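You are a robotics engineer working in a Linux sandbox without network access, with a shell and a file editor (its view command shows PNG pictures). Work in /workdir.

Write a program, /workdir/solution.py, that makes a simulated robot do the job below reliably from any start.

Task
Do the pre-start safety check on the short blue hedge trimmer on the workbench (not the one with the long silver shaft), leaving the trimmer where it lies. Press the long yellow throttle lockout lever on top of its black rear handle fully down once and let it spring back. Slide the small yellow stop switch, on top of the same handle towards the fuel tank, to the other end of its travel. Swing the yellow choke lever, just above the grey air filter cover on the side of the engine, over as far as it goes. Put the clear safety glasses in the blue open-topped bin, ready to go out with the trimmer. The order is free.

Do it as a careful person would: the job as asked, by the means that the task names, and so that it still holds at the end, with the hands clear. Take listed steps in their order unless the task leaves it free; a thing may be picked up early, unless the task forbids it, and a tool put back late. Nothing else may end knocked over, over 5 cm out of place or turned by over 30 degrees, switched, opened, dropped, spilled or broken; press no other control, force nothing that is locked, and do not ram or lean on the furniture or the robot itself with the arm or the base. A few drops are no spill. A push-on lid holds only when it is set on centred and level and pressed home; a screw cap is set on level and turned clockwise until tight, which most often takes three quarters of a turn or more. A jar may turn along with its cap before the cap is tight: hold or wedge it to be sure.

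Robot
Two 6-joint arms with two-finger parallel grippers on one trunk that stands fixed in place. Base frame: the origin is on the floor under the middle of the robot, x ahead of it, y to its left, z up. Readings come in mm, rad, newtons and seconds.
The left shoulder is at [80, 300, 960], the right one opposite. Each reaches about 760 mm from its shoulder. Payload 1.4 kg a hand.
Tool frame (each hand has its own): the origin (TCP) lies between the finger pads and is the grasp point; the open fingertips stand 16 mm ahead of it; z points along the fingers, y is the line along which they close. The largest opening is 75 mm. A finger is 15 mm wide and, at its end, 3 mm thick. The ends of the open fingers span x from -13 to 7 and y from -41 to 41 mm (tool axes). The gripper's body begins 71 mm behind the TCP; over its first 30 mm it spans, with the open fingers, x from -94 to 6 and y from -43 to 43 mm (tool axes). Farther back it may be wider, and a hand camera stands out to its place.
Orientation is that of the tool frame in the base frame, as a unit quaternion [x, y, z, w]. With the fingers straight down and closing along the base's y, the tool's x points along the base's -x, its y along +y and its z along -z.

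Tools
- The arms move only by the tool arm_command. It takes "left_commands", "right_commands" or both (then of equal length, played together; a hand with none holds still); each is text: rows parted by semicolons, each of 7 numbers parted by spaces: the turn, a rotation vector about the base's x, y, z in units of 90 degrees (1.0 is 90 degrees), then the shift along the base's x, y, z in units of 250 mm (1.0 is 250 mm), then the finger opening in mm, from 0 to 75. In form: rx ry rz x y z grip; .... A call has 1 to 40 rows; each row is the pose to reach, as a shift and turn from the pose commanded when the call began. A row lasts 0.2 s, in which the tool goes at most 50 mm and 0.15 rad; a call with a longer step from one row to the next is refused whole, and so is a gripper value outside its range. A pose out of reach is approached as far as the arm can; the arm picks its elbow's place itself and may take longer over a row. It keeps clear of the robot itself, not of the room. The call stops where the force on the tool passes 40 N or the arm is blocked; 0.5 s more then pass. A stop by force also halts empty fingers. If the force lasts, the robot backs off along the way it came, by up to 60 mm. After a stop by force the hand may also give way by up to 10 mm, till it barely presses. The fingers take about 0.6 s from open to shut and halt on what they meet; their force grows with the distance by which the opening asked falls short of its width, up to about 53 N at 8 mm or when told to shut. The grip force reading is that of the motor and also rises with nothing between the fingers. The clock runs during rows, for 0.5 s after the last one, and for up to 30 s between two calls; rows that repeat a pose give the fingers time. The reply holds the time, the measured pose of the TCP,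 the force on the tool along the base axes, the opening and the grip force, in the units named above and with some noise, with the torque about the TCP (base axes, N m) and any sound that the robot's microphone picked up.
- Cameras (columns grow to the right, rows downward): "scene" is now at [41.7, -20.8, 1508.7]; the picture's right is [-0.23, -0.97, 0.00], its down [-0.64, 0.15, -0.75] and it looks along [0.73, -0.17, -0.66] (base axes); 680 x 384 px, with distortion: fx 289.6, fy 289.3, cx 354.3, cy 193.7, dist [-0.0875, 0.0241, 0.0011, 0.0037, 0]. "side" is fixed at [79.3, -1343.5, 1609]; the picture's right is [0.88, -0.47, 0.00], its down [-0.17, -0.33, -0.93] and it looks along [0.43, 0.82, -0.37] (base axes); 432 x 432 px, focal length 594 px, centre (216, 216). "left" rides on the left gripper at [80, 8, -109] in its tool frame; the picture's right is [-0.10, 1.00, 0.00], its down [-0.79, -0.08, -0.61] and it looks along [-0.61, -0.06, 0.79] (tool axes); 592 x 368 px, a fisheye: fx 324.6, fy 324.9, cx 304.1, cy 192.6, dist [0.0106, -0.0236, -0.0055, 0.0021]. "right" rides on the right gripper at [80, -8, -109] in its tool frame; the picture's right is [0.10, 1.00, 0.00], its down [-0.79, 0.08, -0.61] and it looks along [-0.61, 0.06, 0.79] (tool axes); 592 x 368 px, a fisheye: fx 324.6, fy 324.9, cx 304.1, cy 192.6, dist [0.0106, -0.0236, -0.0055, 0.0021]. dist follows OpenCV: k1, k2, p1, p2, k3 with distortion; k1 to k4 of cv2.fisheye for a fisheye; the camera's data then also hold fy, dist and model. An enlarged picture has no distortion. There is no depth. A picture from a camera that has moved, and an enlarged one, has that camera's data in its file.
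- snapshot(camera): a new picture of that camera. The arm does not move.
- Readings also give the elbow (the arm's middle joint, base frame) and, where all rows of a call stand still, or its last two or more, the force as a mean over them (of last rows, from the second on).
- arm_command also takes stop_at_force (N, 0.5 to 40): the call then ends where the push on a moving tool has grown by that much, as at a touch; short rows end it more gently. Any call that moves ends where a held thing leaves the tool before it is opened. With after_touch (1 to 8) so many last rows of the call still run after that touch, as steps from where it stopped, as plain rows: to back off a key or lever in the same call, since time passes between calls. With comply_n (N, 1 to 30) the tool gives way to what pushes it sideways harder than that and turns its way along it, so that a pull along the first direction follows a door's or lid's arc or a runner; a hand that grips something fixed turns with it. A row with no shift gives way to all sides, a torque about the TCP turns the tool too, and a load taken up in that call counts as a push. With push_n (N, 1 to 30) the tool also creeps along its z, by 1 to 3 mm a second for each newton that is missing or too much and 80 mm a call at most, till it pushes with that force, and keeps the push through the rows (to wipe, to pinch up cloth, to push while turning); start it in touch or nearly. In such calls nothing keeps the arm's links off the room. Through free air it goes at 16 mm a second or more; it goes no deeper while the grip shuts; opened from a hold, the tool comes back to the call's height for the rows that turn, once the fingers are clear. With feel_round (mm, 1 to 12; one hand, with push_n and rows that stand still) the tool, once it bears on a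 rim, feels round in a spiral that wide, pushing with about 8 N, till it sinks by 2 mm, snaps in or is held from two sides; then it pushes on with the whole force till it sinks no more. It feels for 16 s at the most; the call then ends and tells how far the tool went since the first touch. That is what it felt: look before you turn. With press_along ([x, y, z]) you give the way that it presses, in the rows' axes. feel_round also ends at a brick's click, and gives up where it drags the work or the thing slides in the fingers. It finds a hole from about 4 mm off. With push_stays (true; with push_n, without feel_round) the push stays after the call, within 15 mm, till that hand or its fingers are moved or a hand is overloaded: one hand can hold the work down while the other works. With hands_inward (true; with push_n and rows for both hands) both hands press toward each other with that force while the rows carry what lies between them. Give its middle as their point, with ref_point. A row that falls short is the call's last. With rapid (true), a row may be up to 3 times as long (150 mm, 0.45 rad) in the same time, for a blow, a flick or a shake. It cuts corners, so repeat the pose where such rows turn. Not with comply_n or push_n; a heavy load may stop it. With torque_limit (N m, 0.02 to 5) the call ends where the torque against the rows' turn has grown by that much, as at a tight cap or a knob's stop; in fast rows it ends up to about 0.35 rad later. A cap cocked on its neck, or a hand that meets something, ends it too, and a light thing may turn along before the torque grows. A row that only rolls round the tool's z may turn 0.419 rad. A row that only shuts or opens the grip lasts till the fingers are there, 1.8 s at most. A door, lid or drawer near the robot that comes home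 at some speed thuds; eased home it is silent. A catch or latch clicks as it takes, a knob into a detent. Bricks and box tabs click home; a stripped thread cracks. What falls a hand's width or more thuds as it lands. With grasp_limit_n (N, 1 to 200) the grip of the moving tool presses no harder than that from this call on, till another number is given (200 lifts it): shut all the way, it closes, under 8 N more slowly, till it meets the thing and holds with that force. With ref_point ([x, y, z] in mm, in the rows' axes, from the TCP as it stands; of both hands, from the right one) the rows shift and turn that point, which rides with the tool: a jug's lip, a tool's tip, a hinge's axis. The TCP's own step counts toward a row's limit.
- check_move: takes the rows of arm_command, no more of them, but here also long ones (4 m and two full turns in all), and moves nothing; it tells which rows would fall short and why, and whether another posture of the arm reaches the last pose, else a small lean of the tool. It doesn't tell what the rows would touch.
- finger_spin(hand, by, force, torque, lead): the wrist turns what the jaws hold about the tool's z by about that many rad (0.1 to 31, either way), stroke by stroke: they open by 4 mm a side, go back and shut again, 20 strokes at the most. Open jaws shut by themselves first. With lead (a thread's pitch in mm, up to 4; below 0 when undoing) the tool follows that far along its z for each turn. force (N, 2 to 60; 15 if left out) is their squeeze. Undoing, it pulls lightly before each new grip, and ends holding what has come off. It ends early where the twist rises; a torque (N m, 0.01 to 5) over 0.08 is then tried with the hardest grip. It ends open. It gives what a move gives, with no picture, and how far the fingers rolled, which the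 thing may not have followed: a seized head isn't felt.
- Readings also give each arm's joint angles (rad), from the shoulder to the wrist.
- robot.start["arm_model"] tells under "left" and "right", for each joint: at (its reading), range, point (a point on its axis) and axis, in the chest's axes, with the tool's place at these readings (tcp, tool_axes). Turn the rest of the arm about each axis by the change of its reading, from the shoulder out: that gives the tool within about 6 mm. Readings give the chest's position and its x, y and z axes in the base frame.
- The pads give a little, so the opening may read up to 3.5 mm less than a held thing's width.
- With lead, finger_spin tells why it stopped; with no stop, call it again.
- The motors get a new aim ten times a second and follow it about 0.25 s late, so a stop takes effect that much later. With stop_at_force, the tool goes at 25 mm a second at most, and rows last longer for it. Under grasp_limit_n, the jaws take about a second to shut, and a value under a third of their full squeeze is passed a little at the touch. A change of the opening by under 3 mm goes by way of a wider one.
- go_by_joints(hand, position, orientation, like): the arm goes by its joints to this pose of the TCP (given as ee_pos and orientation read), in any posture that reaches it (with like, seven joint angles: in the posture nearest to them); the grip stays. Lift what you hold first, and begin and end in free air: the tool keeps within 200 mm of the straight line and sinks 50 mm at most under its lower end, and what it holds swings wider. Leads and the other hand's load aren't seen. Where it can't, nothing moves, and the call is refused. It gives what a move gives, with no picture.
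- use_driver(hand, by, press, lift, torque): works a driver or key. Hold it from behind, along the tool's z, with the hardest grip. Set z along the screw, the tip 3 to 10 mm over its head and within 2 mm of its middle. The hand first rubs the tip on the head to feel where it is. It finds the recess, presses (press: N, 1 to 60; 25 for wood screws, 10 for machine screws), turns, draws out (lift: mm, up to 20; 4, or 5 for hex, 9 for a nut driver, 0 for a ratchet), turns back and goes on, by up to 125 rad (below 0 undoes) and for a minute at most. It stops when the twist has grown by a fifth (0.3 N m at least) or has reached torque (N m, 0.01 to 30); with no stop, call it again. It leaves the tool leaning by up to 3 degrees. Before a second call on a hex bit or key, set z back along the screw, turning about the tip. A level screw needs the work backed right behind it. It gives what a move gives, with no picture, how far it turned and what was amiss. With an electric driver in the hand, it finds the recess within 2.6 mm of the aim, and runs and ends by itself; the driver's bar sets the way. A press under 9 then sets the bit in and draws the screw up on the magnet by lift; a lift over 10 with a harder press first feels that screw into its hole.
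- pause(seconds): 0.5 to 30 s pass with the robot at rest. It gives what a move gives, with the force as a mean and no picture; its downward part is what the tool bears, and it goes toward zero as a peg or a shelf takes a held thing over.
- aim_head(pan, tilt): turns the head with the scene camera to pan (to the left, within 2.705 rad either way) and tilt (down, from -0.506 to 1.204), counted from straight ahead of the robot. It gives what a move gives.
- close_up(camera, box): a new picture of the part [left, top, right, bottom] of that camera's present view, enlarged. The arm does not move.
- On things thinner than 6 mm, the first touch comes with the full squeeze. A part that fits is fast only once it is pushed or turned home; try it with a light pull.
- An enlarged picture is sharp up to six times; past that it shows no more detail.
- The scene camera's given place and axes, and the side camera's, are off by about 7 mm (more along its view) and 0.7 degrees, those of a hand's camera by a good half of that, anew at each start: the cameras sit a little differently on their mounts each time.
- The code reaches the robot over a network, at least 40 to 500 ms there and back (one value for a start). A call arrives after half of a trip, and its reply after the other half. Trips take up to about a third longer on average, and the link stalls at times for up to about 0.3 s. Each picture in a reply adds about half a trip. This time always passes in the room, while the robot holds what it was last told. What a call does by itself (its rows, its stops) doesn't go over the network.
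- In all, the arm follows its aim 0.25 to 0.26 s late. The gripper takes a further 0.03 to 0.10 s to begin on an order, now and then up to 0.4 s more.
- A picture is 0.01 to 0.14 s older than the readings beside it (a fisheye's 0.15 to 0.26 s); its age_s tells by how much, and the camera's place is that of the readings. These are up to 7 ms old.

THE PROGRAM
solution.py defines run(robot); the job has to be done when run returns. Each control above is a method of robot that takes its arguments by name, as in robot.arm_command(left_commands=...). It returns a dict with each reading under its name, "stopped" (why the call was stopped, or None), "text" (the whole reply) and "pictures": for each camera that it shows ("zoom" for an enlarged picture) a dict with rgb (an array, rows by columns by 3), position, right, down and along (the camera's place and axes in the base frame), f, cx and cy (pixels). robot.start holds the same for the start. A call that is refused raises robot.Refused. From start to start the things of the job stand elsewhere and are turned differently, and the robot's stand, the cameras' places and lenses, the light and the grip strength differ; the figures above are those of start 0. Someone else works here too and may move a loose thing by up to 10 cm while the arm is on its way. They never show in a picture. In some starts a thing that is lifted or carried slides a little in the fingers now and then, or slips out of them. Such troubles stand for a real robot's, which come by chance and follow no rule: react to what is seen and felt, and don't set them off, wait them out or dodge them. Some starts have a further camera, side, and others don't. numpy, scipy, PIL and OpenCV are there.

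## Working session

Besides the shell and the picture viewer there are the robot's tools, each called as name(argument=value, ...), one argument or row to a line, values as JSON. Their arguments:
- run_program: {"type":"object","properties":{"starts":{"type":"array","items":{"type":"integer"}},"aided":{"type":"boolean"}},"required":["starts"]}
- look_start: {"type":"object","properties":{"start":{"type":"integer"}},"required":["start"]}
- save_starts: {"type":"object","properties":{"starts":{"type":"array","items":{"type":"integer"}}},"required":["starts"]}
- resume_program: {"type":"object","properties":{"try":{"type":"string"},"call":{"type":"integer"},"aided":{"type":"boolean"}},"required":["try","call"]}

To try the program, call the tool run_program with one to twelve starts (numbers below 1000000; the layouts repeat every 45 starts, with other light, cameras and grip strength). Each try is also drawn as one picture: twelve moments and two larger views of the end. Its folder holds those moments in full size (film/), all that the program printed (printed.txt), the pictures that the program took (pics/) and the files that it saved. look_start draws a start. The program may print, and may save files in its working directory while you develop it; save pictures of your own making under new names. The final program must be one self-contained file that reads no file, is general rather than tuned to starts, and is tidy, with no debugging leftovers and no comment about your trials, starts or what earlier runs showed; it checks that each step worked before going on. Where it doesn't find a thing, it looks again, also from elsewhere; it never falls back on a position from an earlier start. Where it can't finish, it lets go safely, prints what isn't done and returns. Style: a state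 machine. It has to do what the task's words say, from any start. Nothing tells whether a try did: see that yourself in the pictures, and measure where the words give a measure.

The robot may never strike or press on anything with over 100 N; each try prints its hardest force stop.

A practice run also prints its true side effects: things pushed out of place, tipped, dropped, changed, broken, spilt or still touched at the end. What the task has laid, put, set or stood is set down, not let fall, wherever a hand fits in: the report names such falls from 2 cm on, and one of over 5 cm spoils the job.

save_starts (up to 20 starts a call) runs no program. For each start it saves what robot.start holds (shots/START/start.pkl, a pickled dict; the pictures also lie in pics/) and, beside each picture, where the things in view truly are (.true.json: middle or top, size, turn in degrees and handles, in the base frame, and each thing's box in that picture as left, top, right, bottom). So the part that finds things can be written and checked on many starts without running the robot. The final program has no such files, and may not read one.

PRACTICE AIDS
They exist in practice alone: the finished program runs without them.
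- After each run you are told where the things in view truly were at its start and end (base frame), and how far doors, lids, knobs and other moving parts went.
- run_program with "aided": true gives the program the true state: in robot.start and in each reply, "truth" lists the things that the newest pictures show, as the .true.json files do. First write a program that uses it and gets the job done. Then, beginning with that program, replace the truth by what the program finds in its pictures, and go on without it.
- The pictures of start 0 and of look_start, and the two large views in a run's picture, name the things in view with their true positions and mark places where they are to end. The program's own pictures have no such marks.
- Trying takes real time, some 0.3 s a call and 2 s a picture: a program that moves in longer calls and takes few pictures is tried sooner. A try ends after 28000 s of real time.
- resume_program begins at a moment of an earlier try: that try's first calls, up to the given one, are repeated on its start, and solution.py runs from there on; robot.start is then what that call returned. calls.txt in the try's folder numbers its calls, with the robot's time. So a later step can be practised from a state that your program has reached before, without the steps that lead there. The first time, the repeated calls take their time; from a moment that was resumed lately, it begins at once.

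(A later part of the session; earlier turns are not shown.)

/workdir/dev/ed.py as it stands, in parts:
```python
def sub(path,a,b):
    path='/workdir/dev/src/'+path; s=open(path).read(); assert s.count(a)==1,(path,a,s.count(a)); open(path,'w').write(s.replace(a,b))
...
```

```bash
cd /workdir/dev; cat src/30_arm.py
```

```text
# ---------------------------------------------------------------- arms
#
# A posture is six joint angles in degrees: swing, shoulder, elbow, wrist pitch, wrist yaw, roll.

LIMITS = vec([-145, 145], [-60, 115], [24, 172], [-85, 85], [-85, 85], [-115, 115])
SHOULDER, UPPER_ARM, FOREARM, WRIST_LINK = vec(20, 0, 0), vec(0, 0, 264), vec(-60, 0, 245), vec(0, 0, 74)
WRIST = vec(-44, 0, -166.3)    # where the last two joints meet, in the tool frame
TIP = vec(6, 0, 16)            # the lower corner of the shut fingertips, in the tool frame
HAND_CAMERA = vec(80, 0, -109)
PLAY = vec(0.13, 0.4, 0.32, 0.32, 0.24, 0.2)    # how far each joint trails its aim through friction
FOLDED, TUCKED, RAISED = (-17, 83, 79, 0, 0), (-38, 142, 0, 0, 0), (-17, 83, -5, 0, 0)


def at_tip(axes, tip):
    return Pose(axes, tip - axes @ TIP)


def hand_spheres(gap):
    """The hand as spheres [x, y, z, radius] in the tool frame."""
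    finger = [(13, [1], 3), (0, [3, -9], 3), (-15, [1, -12, -24], 5),
              (-35, [-4, -25, -45], 10), (-58, [-8, -35, -60, -80], 15)]
    spheres = [[x, side * (gap / 2 + half), z, half]
               for z, xs, half in finger for x in xs for side in (-1, 1)]
    spheres += [[x, y, -86, 20] for x in (-78, -44, -10) for y in (-32, 0, 32)]
    spheres += [[-44, 0, z, 36] for z in (-120, -145, -166)]
    spheres += [[80, 0, -112, 26], [45, 0, -118, 14], [15, 0, -118, 14]]
    return np.array(spheres, float)


def outside_fingers(points, gap):
    """How far points in the tool frame lie outside the wedge that two fingers and their gap make up."""
    x, y, back = points[..., 0], np.abs(points[..., 1]), TIP[2] - points[..., 2]
    edge = np.interp(back, [0, 16, 31, 51, 74], [-5, -13, -29, -55, -95])
    return np.max([-back, x - 7, (edge - x) / 1.25, y - gap / 2 - 2.5 - back / 4], 0)


def between(a, b, share):
    return Pose(rotation(rotvec_of(b.R @ a.R.T) * share) @ a.R, a.p + (b.p - a.p) * share)


def rows_needed(a, b, step, twist=0.115):
    return max(norm(b.p - a.p) / step, norm(rotvec_of(b.R @ a.R.T)) / min(twist, step / 150))


def rows_through(start, goals, *limits):
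    """Poses on the straight way through the goals, no farther apart than the limits allow."""
    poses = []
    for a, b in zip([start, *goals], goals):
        count = max(1, int(np.ceil(rows_needed(a, b, *limits))))
        poses += [between(a, b, (i + 1) / count) for i in range(count)]
    return poses


class Arm:
    """One arm with its gripper and camera. Postures are as read; poses are corrected for what the readings are off."""

    def __init__(self, robot, side):
        self.robot, self.side = robot, side
        outward = 1 if side == "left" else -1
        self.base = robot.start["chest position"] + vec(60, 300 * outward, 0)
        self.rests = [(70 * outward, *FOLDED), (-30 * outward, *TUCKED), (105 * outward, *FOLDED)]
        self.camera_shift = self.view = None
        self.offsets, self.shift = np.zeros(6), np.zeros(3)    # how far the joints and the whole arm are off
        self.lead = np.zeros(6)
        self.read(robot.start)
        self.grip = float(np.clip(self.gap, 0, 75))
        self.aim, self.trail = self.pose, []    # the pose as commanded, and earlier ones to go back by
        self.first_view = self.pose, View(robot.start["pictures"][side])
        mask_hand(self.first_view[1], self.pose, 20)

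    def forward(self, q):
        """The tool's pose in this posture, and the places of the elbow and the two wrist joints."""
        q = np.moveaxis(q + self.offsets, -1, 0)
        plane = turn("z", q[0])
        pitches = plane @ turn("y", np.cumsum(q[1:4], 0))
        links = [axes @ link for axes, link in zip(pitches, (UPPER_ARM, FOREARM, WRIST_LINK))]
        joints = self.base + plane @ SHOULDER + np.cumsum(links, 0)
        axes = pitches[-1] @ turn("x", q[4]) @ turn("z", q[5])
        return Pose(axes, joints[-1] - axes @ WRIST), joints

    def posture_at(self, pose):
        """The posture that puts the tool there, whatever the joints' limits; NaN if much too far."""
        wrist = pose(WRIST) - self.base
        back = turn("z", -bearing(wrist))
        axes = back @ pose.R
        pitch = (bearing(axes[..., ::-2, 2]) + 60) % 360 - 60
        yaw, roll = -np.degrees(np.arcsin(np.clip(axes[..., 1, 2], -1, 1))), bearing(axes[..., 1, 1::-1])
        end = apply(back, wrist) - SHOULDER - turn("y", pitch) @ WRIST_LINK
        a, b, c = norm(UPPER_ARM), norm(FOREARM), norm(end)
        cosine = (c * c - a * a - b * b) / (2 * a * b)
        bend = np.arccos(np.where(cosine < 1.1, np.clip(cosine, -1, 1), np.nan))
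        shoulder = bearing(end[..., ::-2]) - np.degrees(np.arctan2(b * np.sin(bend), a + b * np.cos(bend)))
        elbow = np.degrees(bend) - bearing(FOREARM[::-2])
        return np.stack([bearing(wrist), shoulder, elbow, pitch - shoulder - elbow, yaw, roll], -1) - self.offsets

    def bent(self, pose, angles):
        """The pose after the wrist's joints have turned by these angles."""
        q = np.nan_to_num(self.posture_at(pose))
        return pose @ self.forward(q)[0].inverse() @ self.forward(q + angles)[0]

    def correct(self, pose):
        """Learns how far the readings are off from the pose at which the tool has been found to be."""
        change = self.posture_at(Pose(pose.R, self.pose(WRIST) - pose.R @ WRIST)) - self.posture_at(self.pose)
        offsets = np.r_[0, 0, 0, change[1:4].sum(), change[4:]]
        shift = pose.p - self.bent(self.pose, offsets).p
        note("correct", self.side, offsets[3:].round(1), shift.round())  #DEV
        if not (norm(offsets) < 15 and norm(shift) < 50):
            raise Trouble(f"the {self.side} camera and the head do not agree")
        self.offsets, self.shift, self.base = self.offsets + offsets, self.shift + shift, self.base + shift
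        self.pose = pose

    def ease(self, pose):
        """How many degrees the tightest joint has to spare there; below zero if out of reach."""
        q = self.posture_at(pose)
        return np.nan_to_num(np.minimum(q - LIMITS[:, 0], LIMITS[:, 1] - q).min(-1), nan=-90)

    def raised(self, pose, height):
        """The pose after the shoulder alone has lifted the fingertips by about `height` mm."""
        angle = np.degrees(height / norm((pose(TIP) - self.base)[..., :2]))
        return self.forward(self.posture_at(pose) - angle[..., None] * np.eye(6)[1])[0]

    def pointing_at(self, point):
        """The pose that brings the fingertips nearest to the point by the wrist alone."""
        q, wrist = self.posture_at(self.pose), np.eye(6)[3:5]
        slope = np.stack([self.forward(q + e)[0](TIP) - self.pose(TIP) for e in wrist], 1)
        return self.forward(q + np.linalg.lstsq(slope, point - self.pose(TIP), rcond=None)[0] @ wrist)[0]

    def spheres(self, pose, gap):
        """The hand and forearm as centres in the base frame and radii."""
        hand = hand_spheres(gap)
        elbow, end, wrist = self.forward(self.posture_at(pose))[1]
        forearm = np.stack([*np.linspace(wrist, end, 3), *np.linspace(end, elbow, 6)[1:]], -2)
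        return np.concatenate([pose(hand[:, :3]), forearm], -2), np.r_[hand[:, 3], np.full(8, 38)]

    def can_see(self, points):
        """Which points in the tool frame the hand's camera shows, past the nearly shut fingers."""
        pose, view = self.first_view
        return view.shows(view.project(pose(points)))

    def read(self, reply):
        own = {key[len(self.side) + 1:]: value for key, value in reply.items()
               if key.startswith(self.side + "_")}
        self.reading = Pose(Rotation.from_quat(own["orientation"]).as_matrix(), own["ee_pos"])
        self.pose = self.bent(self.reading.shifted(self.shift), self.offsets)
        self.force = np.array(own["wrist_force"], float)  #DEV
        self.gap = own["finger_gap"]

    def lead_on(self, poses):
        """The poses with each joint led a little in the way that it turns, to make up for friction, and drawn
        in where the arm would be all but stretched."""
        aims, first, q = [], self.lead, self.posture_at(self.pose)
        for pose in poses:
            q, before = self.posture_at(pose), q
            q = q + max(0, 29 - q[2]) * vec(0, -0.49, 1, -0.51, 0, 0)
            if np.isfinite(q - before).all():
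                play = PLAY + vec(0, 0.6, 0, 0, 0, 0) * max(0, np.sin(np.radians(q[1])))
                self.lead = np.clip(self.lead + 3 * (q - before), -play, play)
                pose = self.forward(q + self.lead - first)[0]
            aims.append(pose)
        return aims

    def play(self, poses, grip=None, **options):
        """Runs the poses as rows."""
        self.grip = self.grip if grip is None else grip
        aim, origin, *poses = (self.bent(pose, -self.offsets) for pose in [self.aim, self.pose, *self.lead_on(poses)])
        poses = rows_through(origin, poses, 49, 0.145)
        for first in range(0, len(poses), 40):
            part = poses[first:first + 40]
            rows = [np.r_[rotvec_of(pose.R @ origin.R.T) / (np.pi / 2), (pose.p - origin.p) / 250,
                          self.grip] for pose in part]
            text = "; ".join(" ".join(f"{value:.5f}" for value in row) for row in rows)
            reply = self.robot.arm_command(**{self.side + "_commands": text}, **options)
            self.read(reply)
            self.reply = reply  #DEV
            if "out of reach" in reply["text"] or reply["stopped"]: note("  !!", reply["stopped"], [l for l in reply["text"].split("\n") if "out of reach" in l])  #DEV
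            if "sound" in reply["text"].lower(): note("  ~~", [l for l in reply["text"].split("\n") if "sound" in l.lower()])  #DEV
            if reply["stopped"]:
                self.aim = self.pose
                kind = Slip if "left the tool" in reply["stopped"] else Trouble
                raise kind(f"the {self.side} arm was stopped: {reply['stopped']}")
            aim, origin = Pose(part[-1].R @ origin.R.T @ aim.R, aim.p + part[-1].p - origin.p), part[-1]
            self.aim = self.bent(aim, self.offsets)

    def move(self, *goals, step=35, hold=0, **options):
        """Straight through the goals, at most `step` mm a row."""
        if not all(np.isfinite(goal.p).all() for goal in goals):
            raise Trouble(f"the place is out of the {self.side} arm's reach")
        self.play(rows_through(self.pose, goals + goals[-1:] * hold, step), **options)

    def set_fingers(self, grip, force=200):
        try:
            self.move(self.pose, grip=grip, hold=3, grasp_limit_n=force)
        except Slip:    # a control that gives way between the fingers can end the squeeze early
            self.move(self.pose, grip=grip, hold=3, grasp_limit_n=force)

    def mark(self):
        """Notes this pose as a step on the way out of a tight place."""
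        if not self.trail:
            self.aim = self.pose
        self.trail.append(self.aim)

    def steer(self, *goals, step=12):
        """As move, after a mark: any push that has built up since then is taken off on the way."""
        self.pose = self.aim
        self.move(*goals, step=step)

    def retrace(self):
        """Goes back through the noted poses."""
        if self.trail:
            way, self.trail = self.trail[::-1], []
            self.steer(*way)

    def path(self, *postures):
        """The tool's poses on the way through the postures, evenly by the joints."""
        q = [self.posture_at(self.pose)]
        for goal in np.array(postures, float):
            coarse = self.forward(np.linspace(q[-1], goal, 9))[0]
            count = 8 * max(rows_needed(coarse[i], coarse[i + 1], 38) for i in range(8))
            q += list(np.linspace(q[-1], goal, int(np.ceil(count - 1e-3)) + 1)[1:])
        return self.forward(np.array(q[1:] or q))[0]

    def mask(self, view):
        """Marks blind what the hand and the forearm may hide in another camera's picture."""
        centres, radii = self.spheres(self.pose, self.gap)
        for pixel, size in zip(view.project(centres), (radii + 22) * view.pixels_per_mm(centres)):
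            cv2.circle(view.blind, pixel.astype(int).tolist(), int(size), 1, -1)

    def look(self):
        self.view = self.view_from(self.robot.snapshot(camera=self.side), self.side)
        return self.view

    def zoom(self, point, width):
        """An enlarged part of the last view, about `width` mm wide, round the point."""
        return self.view_from(self.robot.close_up(camera=self.side, box=self.view.box_round(point, width)), "zoom")

    def view_from(self, reply, name):
        """A picture from the hand's camera, with the part that the hand covers marked blind."""
        LAST["truth"] = reply.get("truth", [])  #DEV
        view = View(reply["pictures"][name])
        view.eye = self.pose(self.reading.local(view.eye) + self.camera_shift)
        view.axes = view.axes @ self.reading.R @ self.pose.R.T
        mask_hand(view, self.pose, self.gap)
        return view


def mask_hand(view, tool, gap):
    finger = vec([7, 0, 16], [-5, 0, 16], [7, 3, 16], [7, 11, -15], [7, 0, -50], [7, 30, -50],
                 [-75, 0, -50], [-75, 30, -50])
    parts = [(finger + [0, gap / 2, 0]) * [1, side, 1] for side in (-1, 1)]
    parts.append(box_corners([-44, 0, -80], [50, 24 + gap / 2, 10]))
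    for corners in parts:
        hull = cv2.convexHull(view.project(tool(corners)).round().astype(np.int32))
        cv2.fillConvexPoly(view.blind, hull, 1)
        cv2.polylines(view.blind, [hull], True, 1, 8)


def camera_shift(view, tool, gap):
    """How far the hand's camera sits off its given place, judged by the two open fingertips."""
    shade, rows, sides = np.log(view.rgb[..., 1] + 10), [], []
    size = int(9 * view.pixels_per_mm(tool.p))
    for side in (-1, 1):
        underside = (vec([6, 0, 16], [6, 2, 16], [7, 10, -20], [7, 0, -20]) + [0, gap / 2, 0]) * [1, side, 1]
        corners = view.project(tool(underside))
        apex = corners[:2].mean(0)
        pattern = np.full((2 * size + 1, 2 * size + 1), 255, np.uint8)
        cv2.fillConvexPoly(pattern, (16 * (corners - apex + size)).astype(np.int32), 0, cv2.LINE_AA, 4)
        around = span(2.2 * size, 1)
        patch = cv2.getRectSubPix(shade, (len(around), len(around)), apex.tolist())
        scores = cv2.matchTemplate(patch, pattern.astype(np.float32), cv2.TM_CCOEFF_NORMED)
        peak = peak_of(scores)
        if peak is None or scores.max() < 0.6:
            return None
        ray = view.rays(apex + peak - (len(scores) - 1) / 2)[0] @ tool.R
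        rows.append(np.eye(3) - np.outer(ray, ray))
        sides.append(rows[-1] @ (underside[:2].mean(0) - tool.local(view.eye)))
    return np.linalg.lstsq(np.vstack(rows), np.concatenate(sides), rcond=None)[0]


class Head:
    def __init__(self, robot):
        self.robot = robot
        self.view = View(robot.start["pictures"]["scene"])

    def face(self, point):
        """Turns to the point and returns the whole view."""
        direction = unit(point - self.view.eye)
        self.robot.aim_head(pan=float(np.radians(bearing(direction))), tilt=min(1.2, float(np.arcsin(-direction[2]))))
        self.view = View(self.robot.snapshot(camera="scene")["pictures"]["scene"])
        return self.view

    def zoom(self, point, width):
        """An enlarged picture, about `width` mm wide, round the point."""
        if not self.view.shows(self.view.project(point), self.view.size[1] / 4):
            self.face(point)
        reply = self.robot.close_up(camera="scene", box=self.view.box_round(point, width))
        LAST["truth"] = reply.get("truth", [])  #DEV
        return View(reply["pictures"]["zoom"])
```

```bash
cd /workdir/dev; cat src/35_find.py src/38_plan.py | head -530
```

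```text
# ---------------------------------------------------------------- finding and following things
#
# `search` finds a thing anew in a picture and has its camera check it closely; `track` follows it in
# a picture from a hand. Both tell whether they recognised it.

def grounded(view, pose, points):
    """The pose moved along the line of sight till the lowest of its points is on the bench."""
    ray = pose(points.mean(0)) - view.eye
    return pose.shifted(ray * (BENCH_Z - pose(points)[:, 2].min()) / ray[2])


def standing(view, pose, middle):
    """The pose set upright about the thing's middle, with its origin on the bench."""
    return grounded(view, pose.turned(turn("z", pose.yaw) @ pose.R.T, pose(middle)), np.zeros((1, 3)))


class Trimmer:
    name, boxes = "trimmer", TRIMMER_BOXES

    def __init__(self):
        self.pose = None
        self.states = {"switch": 0.0, "choke": 0.0}

    @staticmethod
    def guess(view):
        places = grid_of(span(1000, 12), span(1000, 12), [BENCH_Z])
        places = places[(norm(places[:, :2]) < 1000) & (places[:, 0] > 200) & view.shows(view.project(places))]
        return search_bench(view, trimmer_marks(view, 2), Pose(np.eye(3), np.zeros(3)), places, span(60, 10), 12)[0]

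    def search(self, view, camera):
        before, self.pose = self.pose, self.guess(view)
        close = camera.zoom(self.pose(TRIMMER_MIDDLE), 600)
        if not self.track(close, TRIMMER_MIDDLE, 16, unsure=("switch", "choke")):
            self.pose = before
            return False
        self.states.update({name: self.state_of(close, name) for name in ("switch", "choke")})
        self.pose = standing(close, self.pose, TRIMMER_MIDDLE)
        return True

    def track(self, view, target, reach=0, unsure=()):
        cues = trimmer_cues({name: state for name, state in self.states.items() if name not in unsure})
        pivot = self.pose(target)
        fits = [refine(view, self.pose, cues, reaches, pivot, slack)
                for reaches, slack in (((3, 2, 2), (2, 0.7)), ((7, 4, 2, 2), (4, 1.5)))]
        if reach:
            marks = trimmer_marks(view, 3 * view.pixels_per_mm(pivot))
            for depth in span(reach, 15):
                shifts = grid_of(span(reach, 4), span(reach, 4), [depth]) @ view.axes
                guess = best_match(view, marks, self.pose, shifts)[0]
                fits.append(refine(view, guess, cues, (8, 5, 3, 2), pivot, (15, 4 if reach > 20 else 1.5)))
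        pose, agreeing = max(fits, key=lambda fit: fit[1][:, 6].sum())
        found = agreeing[:, 6].sum() > max(20, 0.55 * cues(view, pose, 4)[:, 6].sum())
        log(self, view, pose, f"{agreeing[:, 6].sum():.0f}/{cues(view, pose, 4)[:, 6].sum():.0f}", found, target=target, reach=reach, unsure=unsure)  #DEV
        if found:
            self.pose = pose
        return found

    def hides(self, eye, points):
        """The share of the points that lie behind or inside the trimmer, seen from there."""
        return behind_boxes(self.pose.local(eye), self.pose.local(points), TRIMMER_BOXES).mean()

    def state_of(self, view, name):
        """The share of its travel at which the control covers the yellow in the picture best."""
        covered = functools.partial(self.covered, view, yellowness(view.rgb) - 0.2, name)
        note(f"   {name} {max(np.linspace(0, 1.2, 49), key=covered):.2f}", " ".join(f"{covered(s):.0f}" for s in np.linspace(0, 1.2, 7)))  #DEV
        return max(np.linspace(0, 1, 41), key=covered)

    def lever_is_up(self, view):
        note("  lever area", round(self.covered(view, yellowness(view.rgb), "lever", 0)))  #DEV
        return self.covered(view, yellowness(view.rgb), "lever", 0) > 65

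    def covered(self, view, image, name, state):
        """The sum of the image over the part's silhouette, in square mm."""
        corners = self.pose(part_corners(name, state))
        mask = view.silhouette(corners, PARTS[name][1]) * (1 - view.blind)
        return (mask * image).sum() / view.pixels_per_mm(corners[0]) ** 2


class Bin:
    name, boxes = "bin", BIN_BOXES

    def __init__(self):
        self.pose = None

    @staticmethod
    def fit(view, pose, reach, yaws):
        """Tries the bin round the pose and fits the likeliest placements. Returns the best one, how
        well it covers the blue and the share of its outline that is seen."""
        rate = bin_overlap(view, pose(BIN_MIDDLE), 190 + reach)
        guesses = [pose.turned(turn("z", yaw), pose.p).shifted(shift) for yaw in yaws
                   for shift in grid_of(span(reach, 20), span(reach, 20), [0])]
        fits = []
        for guess in [pose, *sorted(guesses, key=rate)[-5:]]:
            for reaches, slack in (((25, 14, 7), (15, 3)), ((10, 5, 3), (8, 1.5))):
                guess, agreeing = refine(view, guess, bin_cues, reaches, guess(BIN_MIDDLE), slack)
            fits.append((guess, rate(guess), share_seen(view, guess, bin_outline(view, guess)[0], agreeing)))
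        return max(fits, key=lambda fit: fit[1] + 0.2 * fit[2] - 0.1 * np.tanh(norm(fit[0].p - pose.p) / 50))

    def search(self, view, camera):
        """Takes a close look at each large blue patch within reach."""
        _, _, stats, middles = cv2.connectedComponentsWithStats((blueness(view.rgb) > 0.5).astype(np.uint8))
        for area, middle in sorted(zip(stats[1:, cv2.CC_STAT_AREA], middles[1:]), key=lambda patch: -patch[0]):
            place = view.on_level(middle, BENCH_Z + BIN_MIDDLE[2])[0]
            if area > 9000 * view.pixels_per_mm(place) ** 2 and norm(place[:2]) < 1200:
                close = camera.zoom(place, 560)
                pose, overlap, share = self.fit(close, Pose(np.eye(3), place - BIN_MIDDLE), 60, range(0, 360, 12))
                log(self, close, pose, f"{overlap:.2f}/{share:.2f}", overlap > 0.7 and share > 0.55)  #DEV
                if overlap > 0.7 and share > 0.55:
                    self.pose = standing(close, pose, BIN_MIDDLE)
                    return True
        return False

    @staticmethod
    def steadied(view, pose, before, pivot, slack):
        """A fit to a few edges can slide far. Returns the pose near the earlier one that matches the same edges
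        best, and the share of them that it does match."""
        cues = bin_cues(view, pose, 3)
        cues = cues[np.abs(misfit(view, pose, cues)) < 1.5]
        near, agreeing = refine(view, before, lambda *_: cues, (40, 15, 6), pivot, slack)
        return near, len(agreeing) / max(len(cues), 1)

    def seen_again(self, view, before):
        """Its pose in a picture from the head, near an earlier one; None if it is not recognised there."""
        pose, overlap, share = self.fit(view, before, 100, span(24, 12))
        near, matched = self.steadied(view, pose, before, before(BIN_MIDDLE), (8, 1.5))
        pose = standing(view, near if matched > 0.8 else pose, BIN_MIDDLE)
        log(self, view, pose, f"watch {overlap:.2f}/{share:.2f} d={norm(pose(BIN_INSIDE) - before(BIN_INSIDE)).max():.0f}", overlap > 0.7 and share > 0.55)  #DEV
        return pose if overlap > 0.7 and share > 0.55 else None

    def track(self, view, slack):
        """Allows for the camera being off by about `slack` (mm, degrees), not for the bin having been moved."""
        before, rate, fits = self.pose, bin_overlap(view, self.pose(BIN_MIDDLE), 230), []
        guesses = [before.shifted(shift) for shift in slack[0] * grid_of(span(3, 1), span(3, 1), span(1, 1))]
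        for pose in [before, *sorted(guesses, key=rate)[-3:]]:
            for reaches in ((20, 12, 7), (10, 5, 3)):
                pose = refine(view, pose, bin_cues, reaches, view.eye, (10, 1))[0]
            pose = self.steadied(view, pose, before, view.eye, slack)[0]
            cues, change = bin_cues(view, pose, 4), pose @ before.inverse()
            share = share_seen(view, pose, bin_outline(view, pose)[0], cues[np.abs(misfit(view, pose, cues)) < 2])
            jump = vec(norm(change(view.eye) - view.eye), np.degrees(norm(rotvec_of(change.R)))) / slack
            fits.append((pose, rate(pose), share, jump @ jump))
        pose, overlap, share, jump = max(fits, key=lambda fit: fit[1] + 0.2 * fit[2] - fit[3] / 200)
        found = overlap > 0.7 and share > 0.45 and jump < 40
        log(self, view, pose, f"{overlap:.2f}/{share:.2f}/{jump:.0f}", found, reach=4 * slack[0])  #DEV
        if found:
            self.pose = pose
        return found

    def holds(self, point):
        return box_distance(self.pose.local(point), BIN_BLOCK) < 0

    def floor_seen(self, *eyes):
        """How much of the space just over the floor can be seen from these places."""
        return 1 - behind_boxes(self.pose.local(eyes)[:, None], BIN_INSIDE, BIN_WALLS).all(0).mean()

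    def shows_glasses(self, view):
        """Whether thin white lines show against the blue of the floor."""
        pixels, scale = grid_of(*map(np.arange, view.size)), view.pixels_per_mm(self.pose.p)
        eye, rays = self.pose.local(view.eye), view.rays(pixels) @ self.pose.R
        ends = eye + rays * (eye[2] - 30) / np.maximum(-rays[:, 2:], 1e-3)
        inside = (np.abs(ends[:, :2]) < [66, 108]).all(1) & view.shows(pixels)
        inside[inside] = ~behind_boxes(eye, ends[inside], BIN_WALLS + [-3, 3, -3, 3, 0, 3])
        white = (ridges(view, scale)[0] > 3) & (blueness(view.rgb) < 0.3)
        note("  pale", round(white.T.ravel()[inside].sum() / scale ** 2), round(self.floor_seen(view.eye), 2))  #DEV
        return white.T.ravel()[inside].sum() > 60 * scale ** 2


class Glasses:
    name, boxes = "glasses", vec([-73, 73, -21, 34, 0, 44])

    def __init__(self, trimmer):
        self.trimmer = trimmer
        self.forget()

    def forget(self):
        self.pose, self.likeness = None, 0.52

    @staticmethod
    def fit(view, guesses, shifts, yaws, slack):
        """Searches round each guess and fits the likeliest; returns the best pose and the share that agrees."""
        scale = np.median([view.pixels_per_mm(guess(GLASSES_MIDDLE)) for guess in guesses])
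        images = ridges(view, scale)
        soft, sharp, fits = glasses_marks(images, 4 * scale), glasses_marks(images, 1.5 * scale), []
        matches = [best_match(view, soft, guess, shifts, yaws) for guess in guesses]
        for pose, _ in sorted(matches, key=lambda match: -match[1])[:8]:
            nudges = grid_of(span(7, 1.4), span(7, 1.4), [0]) @ view.facing(pose.p)
            pose = best_match(view, sharp, pose, nudges, span(6, 2))[0]
            fits.append(fit_glasses(view, images, pose, pose(GLASSES_MIDDLE), slack))
        return max(fits, key=lambda fit: fit[1])

    def search(self, view, camera):
        places = grid_of(span(1100, 90), span(1100, 90), [BENCH_Z])
        places = places[(view.pixels_per_mm(places) > 0.6) & view.shows(view.project(places + GLASSES_MIDDLE), -30)]
        for rest in RESTS if len(places) else ():
            pose, share = self.fit(view, [resting(rest, place) for place in places],
                                   grid_of(span(45, 6), span(45, 6), [0]), range(0, 360, 8), (8, 2))
            log(self, view, pose, f"{share:.2f} rest {rest}", share > 0.45)  #DEV
            if share > 0.45 and self.confirm(camera, pose(GLASSES_MIDDLE)):
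                return True
        return False

    def confirm(self, camera, place):
        """Takes a close look at the place, for the glasses lying in any way, and keeps the best match so far."""
        view = camera.zoom(place, 300)
        pose, share = self.fit(view, [resting(rest, place).turned(turn("z", yaw), place) for rest in RESTS
                                      for yaw in range(0, 360, 30)],
                               grid_of(span(36, 4), span(36, 4), [0]), span(12, 6), (8, 3))
        log(self, view, pose, f"{share:.2f} up {pose.R[2].round(2)} hid {self.trimmer.hides(view.eye, pose(GLASSES)):.1f}", share > 0.63)  #DEV
        if self.trimmer.hides(view.eye, pose(GLASSES)) > 0.6:
            return False
        if share > self.likeness:
            self.pose, self.likeness = grounded(view, pose, GLASSES), share
        return share > 0.63

    def track(self, view, target, reach=0):
        """Fits them where they are expected, searches within the reach, and tries starts all round if that is poor.

        From very near, no fit is good enough to go by; a fair one where they are expected shows that they are there."""
        images, axes = ridges(view, view.pixels_per_mm(self.pose.p)), view.facing(self.pose(GLASSES_MIDDLE))
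        fits = [fit_glasses(view, images, self.pose, self.pose(target), (4, 2))]
        if reach:
            fits.append(self.fit(view, [self.pose.shifted(depth * axes[2]) for depth in span(reach, 10)],
                                 grid_of(span(reach, 3), span(reach, 3), [0]) @ axes, span(8, 4), (10, 4)))
        if max(share for _, share in fits) < 0.75:
            fits += [fit_glasses(view, images, self.pose.shifted(shift), self.pose(target), (4, 1.5))
                     for shift in grid_of(span(14, 7), span(14, 7), [0]) @ axes]
        pose, share = max(fits, key=lambda fit: fit[1])
        log(self, view, pose, f"{share:.2f}", share > 0.55, target=target, reach=reach)  #DEV
        if share > 0.55:
            self.pose = pose
        return share > 0.55 or (fits[0][1] > 0.3 and norm(self.pose(GLASSES_LINES) - view.eye).min() < 110)

    def track_held(self, view, tool):
        """Follows the glasses in the fingers; the farther they seem to have slid or swung, the plainer it must be."""
        def trust(fit):
            return fit[1] - np.interp(norm(fit[0](GLASSES) - self.pose(GLASSES)).max(), [8, 25], [0, 0.25])

        swung = [self.pose.turned(rotation(np.radians(angle) * tool.R[:, 1]), tool.p) for angle in span(70, 7)]
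        slid = grid_of(span(18, 3), span(3, 3), span(18, 3)) @ tool.R.T
        near = fit_glasses(view, ridges(view, view.pixels_per_mm(self.pose.p)), self.pose, tool.p, (4, 2))
        best = max(near, self.fit(view, swung, slid, (0,), (8, 6)), key=trust)
        log(self, view, best[0], f"held {best[1]:.2f}/{trust(best):.2f}", trust(best) > 0.52)  #DEV
        if trust(best) > 0.52:
            self.pose = best[0]


# ---------------------------------------------------------------- planning the glasses' way
#
# A "room" is a list of (pose, boxes) to keep clear of. A "load" is the glasses' pose in the tool frame.

GROUND = vec([-2000, 2000, -2000, 2000, -500, 0])
BENCH = Pose(np.eye(3), BENCH_Z * UP), GROUND
EMPTY_GAP = 1.2
STAND_OFF = 70                  # how far back the hand first looks at the glasses
LIFTS = (12, 30, 55, 90, 130)   # the heights at which the way into the bin is checked for room
HOVERS = (195, 145, 95, 45)     # and those at which the hand stops on it to look
SLANTS = np.vstack([grid_of((0, -10, 10, -20, 20, -30, 30, -38, 38), [0]),    # how far the fingers may lean and twist
                    grid_of((0, -15, 15), (-25, 25))])                        # off the lens that they are to grip
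GRIPS = {    # for each of the RESTS: where along the lens to grip, how far down the fingers, and how wide they open
< truncated lines 262-297 >
...places, [-1, 1])), (0, 180), range(30, 109, 6)).T[..., None]
    brow, standing = BROW[np.abs(BROW[:, 0] - x).argmin(1), None], rest % 180 == 0
    edge = brow[..., :3] + UP * ((lens_foot(x) - brow[..., 2]) * abs(rest) / 180)[..., None]
    level = turn("z", standing * bearing(brow[..., 3:])) @ turn("x", -rest) @ turn("z", flip)
    parts = (LENS, BEHIND_LENS) if standing else (np.vstack([LENS, BEHIND_LENS]), np.zeros((0, 3)))
    hands, costs = rated_hands(edge, level, dip, depth, gap, *parts)
    tipped = -elevation((hands @ hands[:, :1].inverse()).R[..., 1]) * (rest == 0)
    return hands, usable(costs + 0.05 * np.abs(x) + 3 * np.maximum(tipped - 10, 0))


@functools.cache
def pinches():
    """As grips, for pinching the folded temples of upright glasses together where they cross."""
    flip, dip = grid_of((0, 180), range(30, 109, 6)).T[..., None]
    hands, costs = rated_hands(TEMPLES_CROSS, turn("z", flip), dip, *GRIPS[0][1:], BEHIND_LENS, LENS)
    return hands, usable(costs)


def held_off(hands, distance, up=UP):
    """The poses drawn back along the fingers and somewhat upwards, within the plane between them."""
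    return hands.shifted(distance * apply(hands.R, unit(unit(up @ hands.R * [1, 0, 1]) - 1.5 * UP)))


def bench_edge(view, trimmer):
    """A frame on the bench's front edge, with x inwards: the innermost long line at which the light drops."""
    offset, yaw = grid_of(range(-420, -110, 4), span(20, 1)).T
    frames = Pose(turn("z", trimmer.yaw + yaw), trimmer(np.outer(offset, [1, 0, 0])))
    inner, outer = (view.project(frames(grid_of([x], range(-700, 300, 16), [0]))) for x in (6, -6))
    shade = np.log(view.rgb[..., 0] + 10)
    drop = (np.clip(sample(shade, inner) - sample(shade, outer), -0.3, 0.3) * view.shows(outer)).mean(1)
    note("edge", offset[np.flatnonzero(drop >= 0.85 * drop.max())[-1]], drop.max().round(2))  #DEV
    return frames[np.flatnonzero(drop >= 0.85 * drop.max())[-1]]


def free_spots(edge, room, glasses):
    """Other poses for the glasses on the bench, safely away from its edge and clear of the things on it."""
    inwards, along, yaw = grid_of((44, 54, 66, 80, 100, 130, 170), span(400, 20), range(0, 360, 15)).T
    middle, turns = glasses(GLASSES_MIDDLE) * [1, 1, 0] + BENCH_Z * UP, turn("z", yaw)
    places = edge(np.c_[inwards, edge.local(middle)[1] + along, 0 * along])
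    spots = Pose(turns @ glasses.R, places + turns @ (glasses.p - middle))
    points = spots(GLASSES[::2])
    return spots[(edge.local(points)[..., 0].min(1) > 10) & (clearance(room[1:], points, 0) > 17)]


def way_out(arm, room, edge, hand, load, margin):
    """The level shift that draws the gripped glasses out from under or beside things, till `margin` clear of them."""
    shifts = grid_of(span(2.4 * margin, 6), span(2.4 * margin, 6), [0])
    hands = hand.shifted(shifts)
    way = [arm.raised(hands, height) for height in LIFTS]
    load_gap = np.min([clearance(room[1:], pose(load(GLASSES)), 0) for pose in way], 0)
    hand_gap = np.min([clearance(room[1:], *arm.spheres(pose, 0)) for pose in way], 0)
    inwards = edge.local(hands(load(GLASSES_MIDDLE)))[:, 0]
    costs = (norm(shifts) + 3 * np.maximum(margin - load_gap, 0) + 2 * np.maximum(30 - inwards, 0)
             + shortfall(hand_gap, 5, 12) + shortfall(arm.ease(hands), 3, 9))
    note("way out", shifts[costs.argmin()], load_gap[len(shifts) // 2].round(), load_gap[costs.argmin()].round(), hand_gap[costs.argmin()].round(), inwards[costs.argmin()].round())  #DEV
    return shifts[costs.argmin()]


class Transfer:
    """A plan to take the glasses to the bin, with the first of the arms.

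    `grip` is the hand's pose in the glasses' frame and `release` that in the bin's frame. If the lens is hemmed in,
    the plan is only for `sliding` them into the open by the temples. If no grip at their present place suits the bin,
    `stage` is the hand's pose for setting them down at a handier one. Both may fall to either arm.
    Poses of the hand like those that were `tried` before are avoided."""

    def __init__(self, arms, room, glasses, bin_pose, spots, tried):
        self.arm, self.room, self.bin_pose, self.tried = arms[0], room, bin_pose, tried
        self.rng = np.random.default_rng(len(tried))
        self.rest = min(RESTS, key=lambda rest: norm(turn("x", rest)[2] - glasses.R[2]))
        self.gap, self.stage = GRIPS[self.rest][2], None
        picking, pinching = (np.array([self.grip_costs(arm, glasses, *table) for arm in arms])
                             for table in (grips(self.rest), pinches()))
        self.sliding = self.rest == 0 and pinching.min() + 50 < min(picking.min(), 300)
        note("pinch", self.sliding, round(min(picking.min(), 1e4)), round(min(pinching.min(), 1e4)))  #DEV
        if self.sliding:
            mover, *chosen = np.unravel_index(pinching.argmin(), pinching.shape)
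            self.arm, self.grip = arms[mover], pinches()[0][tuple(chosen)]
            self.load = self.grip.inverse()
            note("slide", self.arm.side, SLANTS[chosen[1]], chosen[0], self.arm.posture_at(glasses @ self.grip).round())  #DEV
        else:
            self.choose_grip(arms, spots, picking)

    def choose_grip(self, arms, spots, picking):
        """Chooses among the grips on the lens, given their costs for each arm, together with a release."""
        hands, costs = grips(self.rest)
        (starts, tightness), loads = self.hands_in_bin(), hands[:, 0].inverse()
        rough = np.array([tightness + self.load_cost(starts, load) for load in loads])

        def best_releases(grip_costs, count):
            best = np.argsort(grip_costs + rough.min(1))[:count]
            return best, *zip(*(self.improved(starts[np.argsort(rough[grip])[:12]], loads[grip]) for grip in best))

        best, releasing, releases = best_releases(picking[0].min(1), 10)
        totals = picking[0, best].min(1) + releasing
        cost, mover, chosen = totals.min(), 0, best[totals.argmin()]
        self.release_cost, self.release = releasing[totals.argmin()], releases[totals.argmin()]
        note("direct", round(min(cost, 1e4)), len(spots.p), len(tightness), describe(self.arm, self.room, None, self.bin_pose, hands[chosen, 0], loads[chosen], self.release))  #DEV
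        if cost > 65:
            best, releasing, _ = best_releases(costs.min(1), 16)
            note("ideal", np.sort(releasing)[::3].round())  #DEV
            onward = hands[best], costs[best] + np.array(releasing)[:, None]
            staging = self.best_stage(arms, spots, picking, onward, min(cost, 600) - 10 - 8 * len(self.tried))
            if staging:
                cost, mover, chosen, self.stage = staging
                note("stage", arms[mover].side, (self.stage @ loads[chosen])(GLASSES_MIDDLE).round(), arms[mover].posture_at(self.stage).round())  #DEV
        if cost > 600:
            raise Trouble("there is no way to take the glasses to the bin")
        self.arm, self.grip, self.load = arms[mover], hands[chosen, picking[mover, chosen].argmin()], loads[chosen]
        note("plan", self.rest, round(cost), round(picking[mover, chosen].min()), describe(self.arm, self.room, None, self.bin_pose, self.grip, self.load, self.release))  #DEV

    def best_stage(self, arms, spots, picking, onward, limit):
        """Chooses where to set the glasses down so that one of the `onward` grips can be taken, even if they come to
        lie a little askew. Returns the cost of it all, the numbers of the arm and the grip, and the hand's pose;
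        or None if that would cost more than the limit."""
        def regripping(spot):
            return self.grip_costs(self.arm, spot, *onward).min()

        best, able = None, np.flatnonzero(picking.min((0, 2)) < 200)
        hands, costs = (table[able, :5] for table in grips(self.rest))
        near = np.flatnonzero(norm(spots.p - self.arm.base) < 610)
        for spot in spots[self.rng.permutation(near)[:800]] if len(able) else ():
            least = regripping(spot)
            if least + picking.min() / 2 > limit - 4:
                continue
            setting = np.array([self.grip_costs(arm, spot, hands, 2 * costs) for arm in arms])
            moving = picking[:, able].min(2) + setting.min(2)
            mover, grip = np.unravel_index(moving.argmin(), moving.shape)
            askew = [regripping(spot.turned(turn("z", yaw), spot.p).shifted([6, 0, 0])) for yaw in (-10, 10)]
            cost = np.minimum([least, *askew], 300).mean() + moving.min() / 2
            if cost < limit:
                limit, best = cost, (cost, mover, able[grip], spot @ hands[grip, setting[mover, grip].argmin()])
                said = ("staged", round(cost), spot(GLASSES_MIDDLE).round(), round(spot.yaw), np.round([least, *askew]), np.round(moving.min()), SLANTS[setting[mover, grip].argmin()])  #DEV
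        if best: note(*said)  #DEV
        return best

    def grip_costs(self, arm, glasses, hands, costs):
        """Adds to the costs of grips how tight it is to come there and to lift, and how poorly the glasses are seen."""
        costs = np.where(arm.ease(glasses @ hands) > 0, costs, np.inf)
        near = np.isfinite(costs)
        if not near.any():
            return costs
        poses = glasses @ hands[near]
        way = [held_off(poses, distance) for distance in (0, 30, STAND_OFF)] + [arm.raised(poses, h) for h in (25, 55)]
        gap = np.min([clearance(self.room, *arm.spheres(pose, self.gap)) for pose in way], 0)
        eyes, lines = way[1](HAND_CAMERA), glasses(GLASSES_LINES)
        seen = arm.can_see(way[1].local(lines))
        for place, boxes in self.room:
            seen &= ~behind_boxes(place.local(eyes)[:, None], place.local(lines), boxes)
        costs[near] += (shortfall(gap, 5, 12) + shortfall(np.min([arm.ease(pose) for pose in way], 0), 3, 9)
                        + shortfall(arm.posture_at(poses)[:, 2], 38, 56) + shortfall(30 * seen.mean(1), 15, 27)
                        + shortfall(eyes[:, 2] - BENCH_Z, 40, 90)
                        + sum(40 * (norm(poses(HAND_CAMERA) - pose(HAND_CAMERA)) < 45) for pose in self.tried))
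        return costs

    def hand_cost(self, hands):
        """How tight it is for the arm to come down to these poses in the bin; only at the end may it come close.

        The fingers should be side by side there, or the glasses would stay lying on the lower one."""
        arm, poses = self.arm, self.bin_pose @ hands
        gaps = [clearance(self.room, *arm.spheres(arm.raised(poses, h), self.gap)) for h in (0, *LIFTS)]
        return (shortfall(gaps[0], 1, 3) + shortfall(np.min(gaps[1:], 0), 8, 16) + shortfall(arm.ease(poses), 5, 8)
                + shortfall(-np.abs(elevation(poses.R[..., 1])), -24, -10))

    def load_cost(self, hands, load):
        """Rates hands at these poses in the bin: the glasses should keep clear of the walls and lie as flat as can be.
        The more they stand on end, the longer before that pose they must touch the floor, so that they do not fall."""
        points = hands(load(GLASSES))
        low = points[..., 2].min(-1) - BIN_FLOOR
        propped = np.maximum(hands(load(GLASSES_MIDDLE))[..., 2] - GLASSES_MIDDLE[2] - BIN_FLOOR - low, 0)
        late = low + np.interp(propped, [8, 30], [-2, 12])
        fall = np.maximum(propped + np.maximum(low, 0) - 10, 0) * ramp(low, -12, 3)
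        inside = (vec(70, 110) - np.abs(points[..., :2]).max(-2)).min(-1)
        return (0.6 * propped + 3 * fall + shortfall(late, -2, 0) + np.maximum(late, 0) + shortfall(inside, 5, 12)
                + 0.5 * shortfall(elevation(hands.R @ load.R @ turn("x", self.rest)[2]), 5, 40))

    def hands_in_bin(self):
        """A random choice of the poses that the hand can take in or just over the bin, and their costs."""
        arm, bin_pose = self.arm, self.bin_pose
        for count in (60000, 300000):
            axes = turn("z", bearing(bin_pose.p - arm.base) - bin_pose.yaw)
            for axis, low, high in (("y", 90, 195), ("x", -55, 55), ("z", -110, 110)):
                axes = axes @ turn(axis, self.rng.uniform(low, high, count))
            hands = at_tip(axes, self.rng.uniform([-62, -110, 12], [62, 105, 135], (count, 3)))
            hands = hands[np.abs(elevation(hands.R[..., 1])) < 26]
            hands = hands[arm.ease(bin_pose @ hands) > 4][:count // 10]
            hands = hands[clearance(self.room, *arm.spheres(bin_pose @ hands, self.gap)) > 1][:2000]
            if len(hands.p) > 800:
                break
        if not len(hands.p):
            raise Trouble("the bin is out of reach")
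        return hands, self.hand_cost(hands)

    def improved(self, hands, load, freedom=1.0):
        """Nudges these poses of the hand in the bin towards the gentlest release; returns its cost and the pose."""
        for size in np.geomspace(0.8 * freedom, 0.08, int(8 + 14 * freedom)):
            noise = np.vstack([np.zeros((len(hands.p), 6)), self.rng.normal(size=(120, 6)) * size])
            parents = hands[np.arange(len(noise)) % len(hands.p)]
            turns = Rotation.from_rotvec(0.13 * noise[:, :3]).as_matrix()
            tries = at_tip(turns @ parents.R, parents(TIP) + 12 * noise[:, 3:])
            lifted = [self.arm.raised(self.bin_pose @ tries, height)(load(GLASSES)) for height in LIFTS]
            walls = np.min([clearance([(self.bin_pose, BIN_WALLS)], points, 2) for points in lifted], 0)
            costs = self.hand_cost(tries) + self.load_cost(tries, load) + shortfall(walls, 4, 14)
            hands = tries[np.argsort(costs)[:6]]
        return costs.min(), hands[0]

    def adapt(self, room, bin_pose, freedom):
        """Adapts the release to where the bin has been seen and to how the glasses sit in the fingers."""
        self.room, self.bin_pose = room, bin_pose
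        cost, self.release = self.improved(self.release[None], self.load, freedom)
        note("replan", round(cost), describe(self.arm, room, None, bin_pose, self.load.inverse(), self.load, self.release))  #DEV
        if cost > 500:
            raise Trouble("the glasses cannot be set down gently in the bin")

    def renew(self, room, bin_pose):
        """Finds a release for the present grip after the bin has been moved."""
        self.room, self.bin_pose = room, bin_pose
        hands, tightness = self.hands_in_bin()
        starts = [self.release[None], hands[np.argsort(tightness + self.load_cost(hands, self.load))[:12]]]
        cost, self.release = min((self.improved(hands, self.load) for hands in starts), key=lambda plan: plan[0])
        note("renew", round(cost), round(self.release_cost), describe(self.arm, room, None, bin_pose, self.load.inverse(), self.load, self.release))  #DEV
        if cost > max(self.release_cost + 15, 45):
            raise Trouble("the grip does not suit the bin at its new place")

    def over_bin(self, height):
        return self.arm.raised(self.bin_pose @ self.release, height)
```

```bash
cd /workdir/dev; python3 - <<'E'
from ed import *
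sub('35_find.py','> max(20, 0.55 * cues','> max(17, 0.55 * cues')
E
./build.sh; grep -n "max(17" ../solution.py
```

```text
991:        found = agreeing[:, 6].sum() > max(17, 0.55 * cues(view, pose, 4)[:, 6].sum())
```

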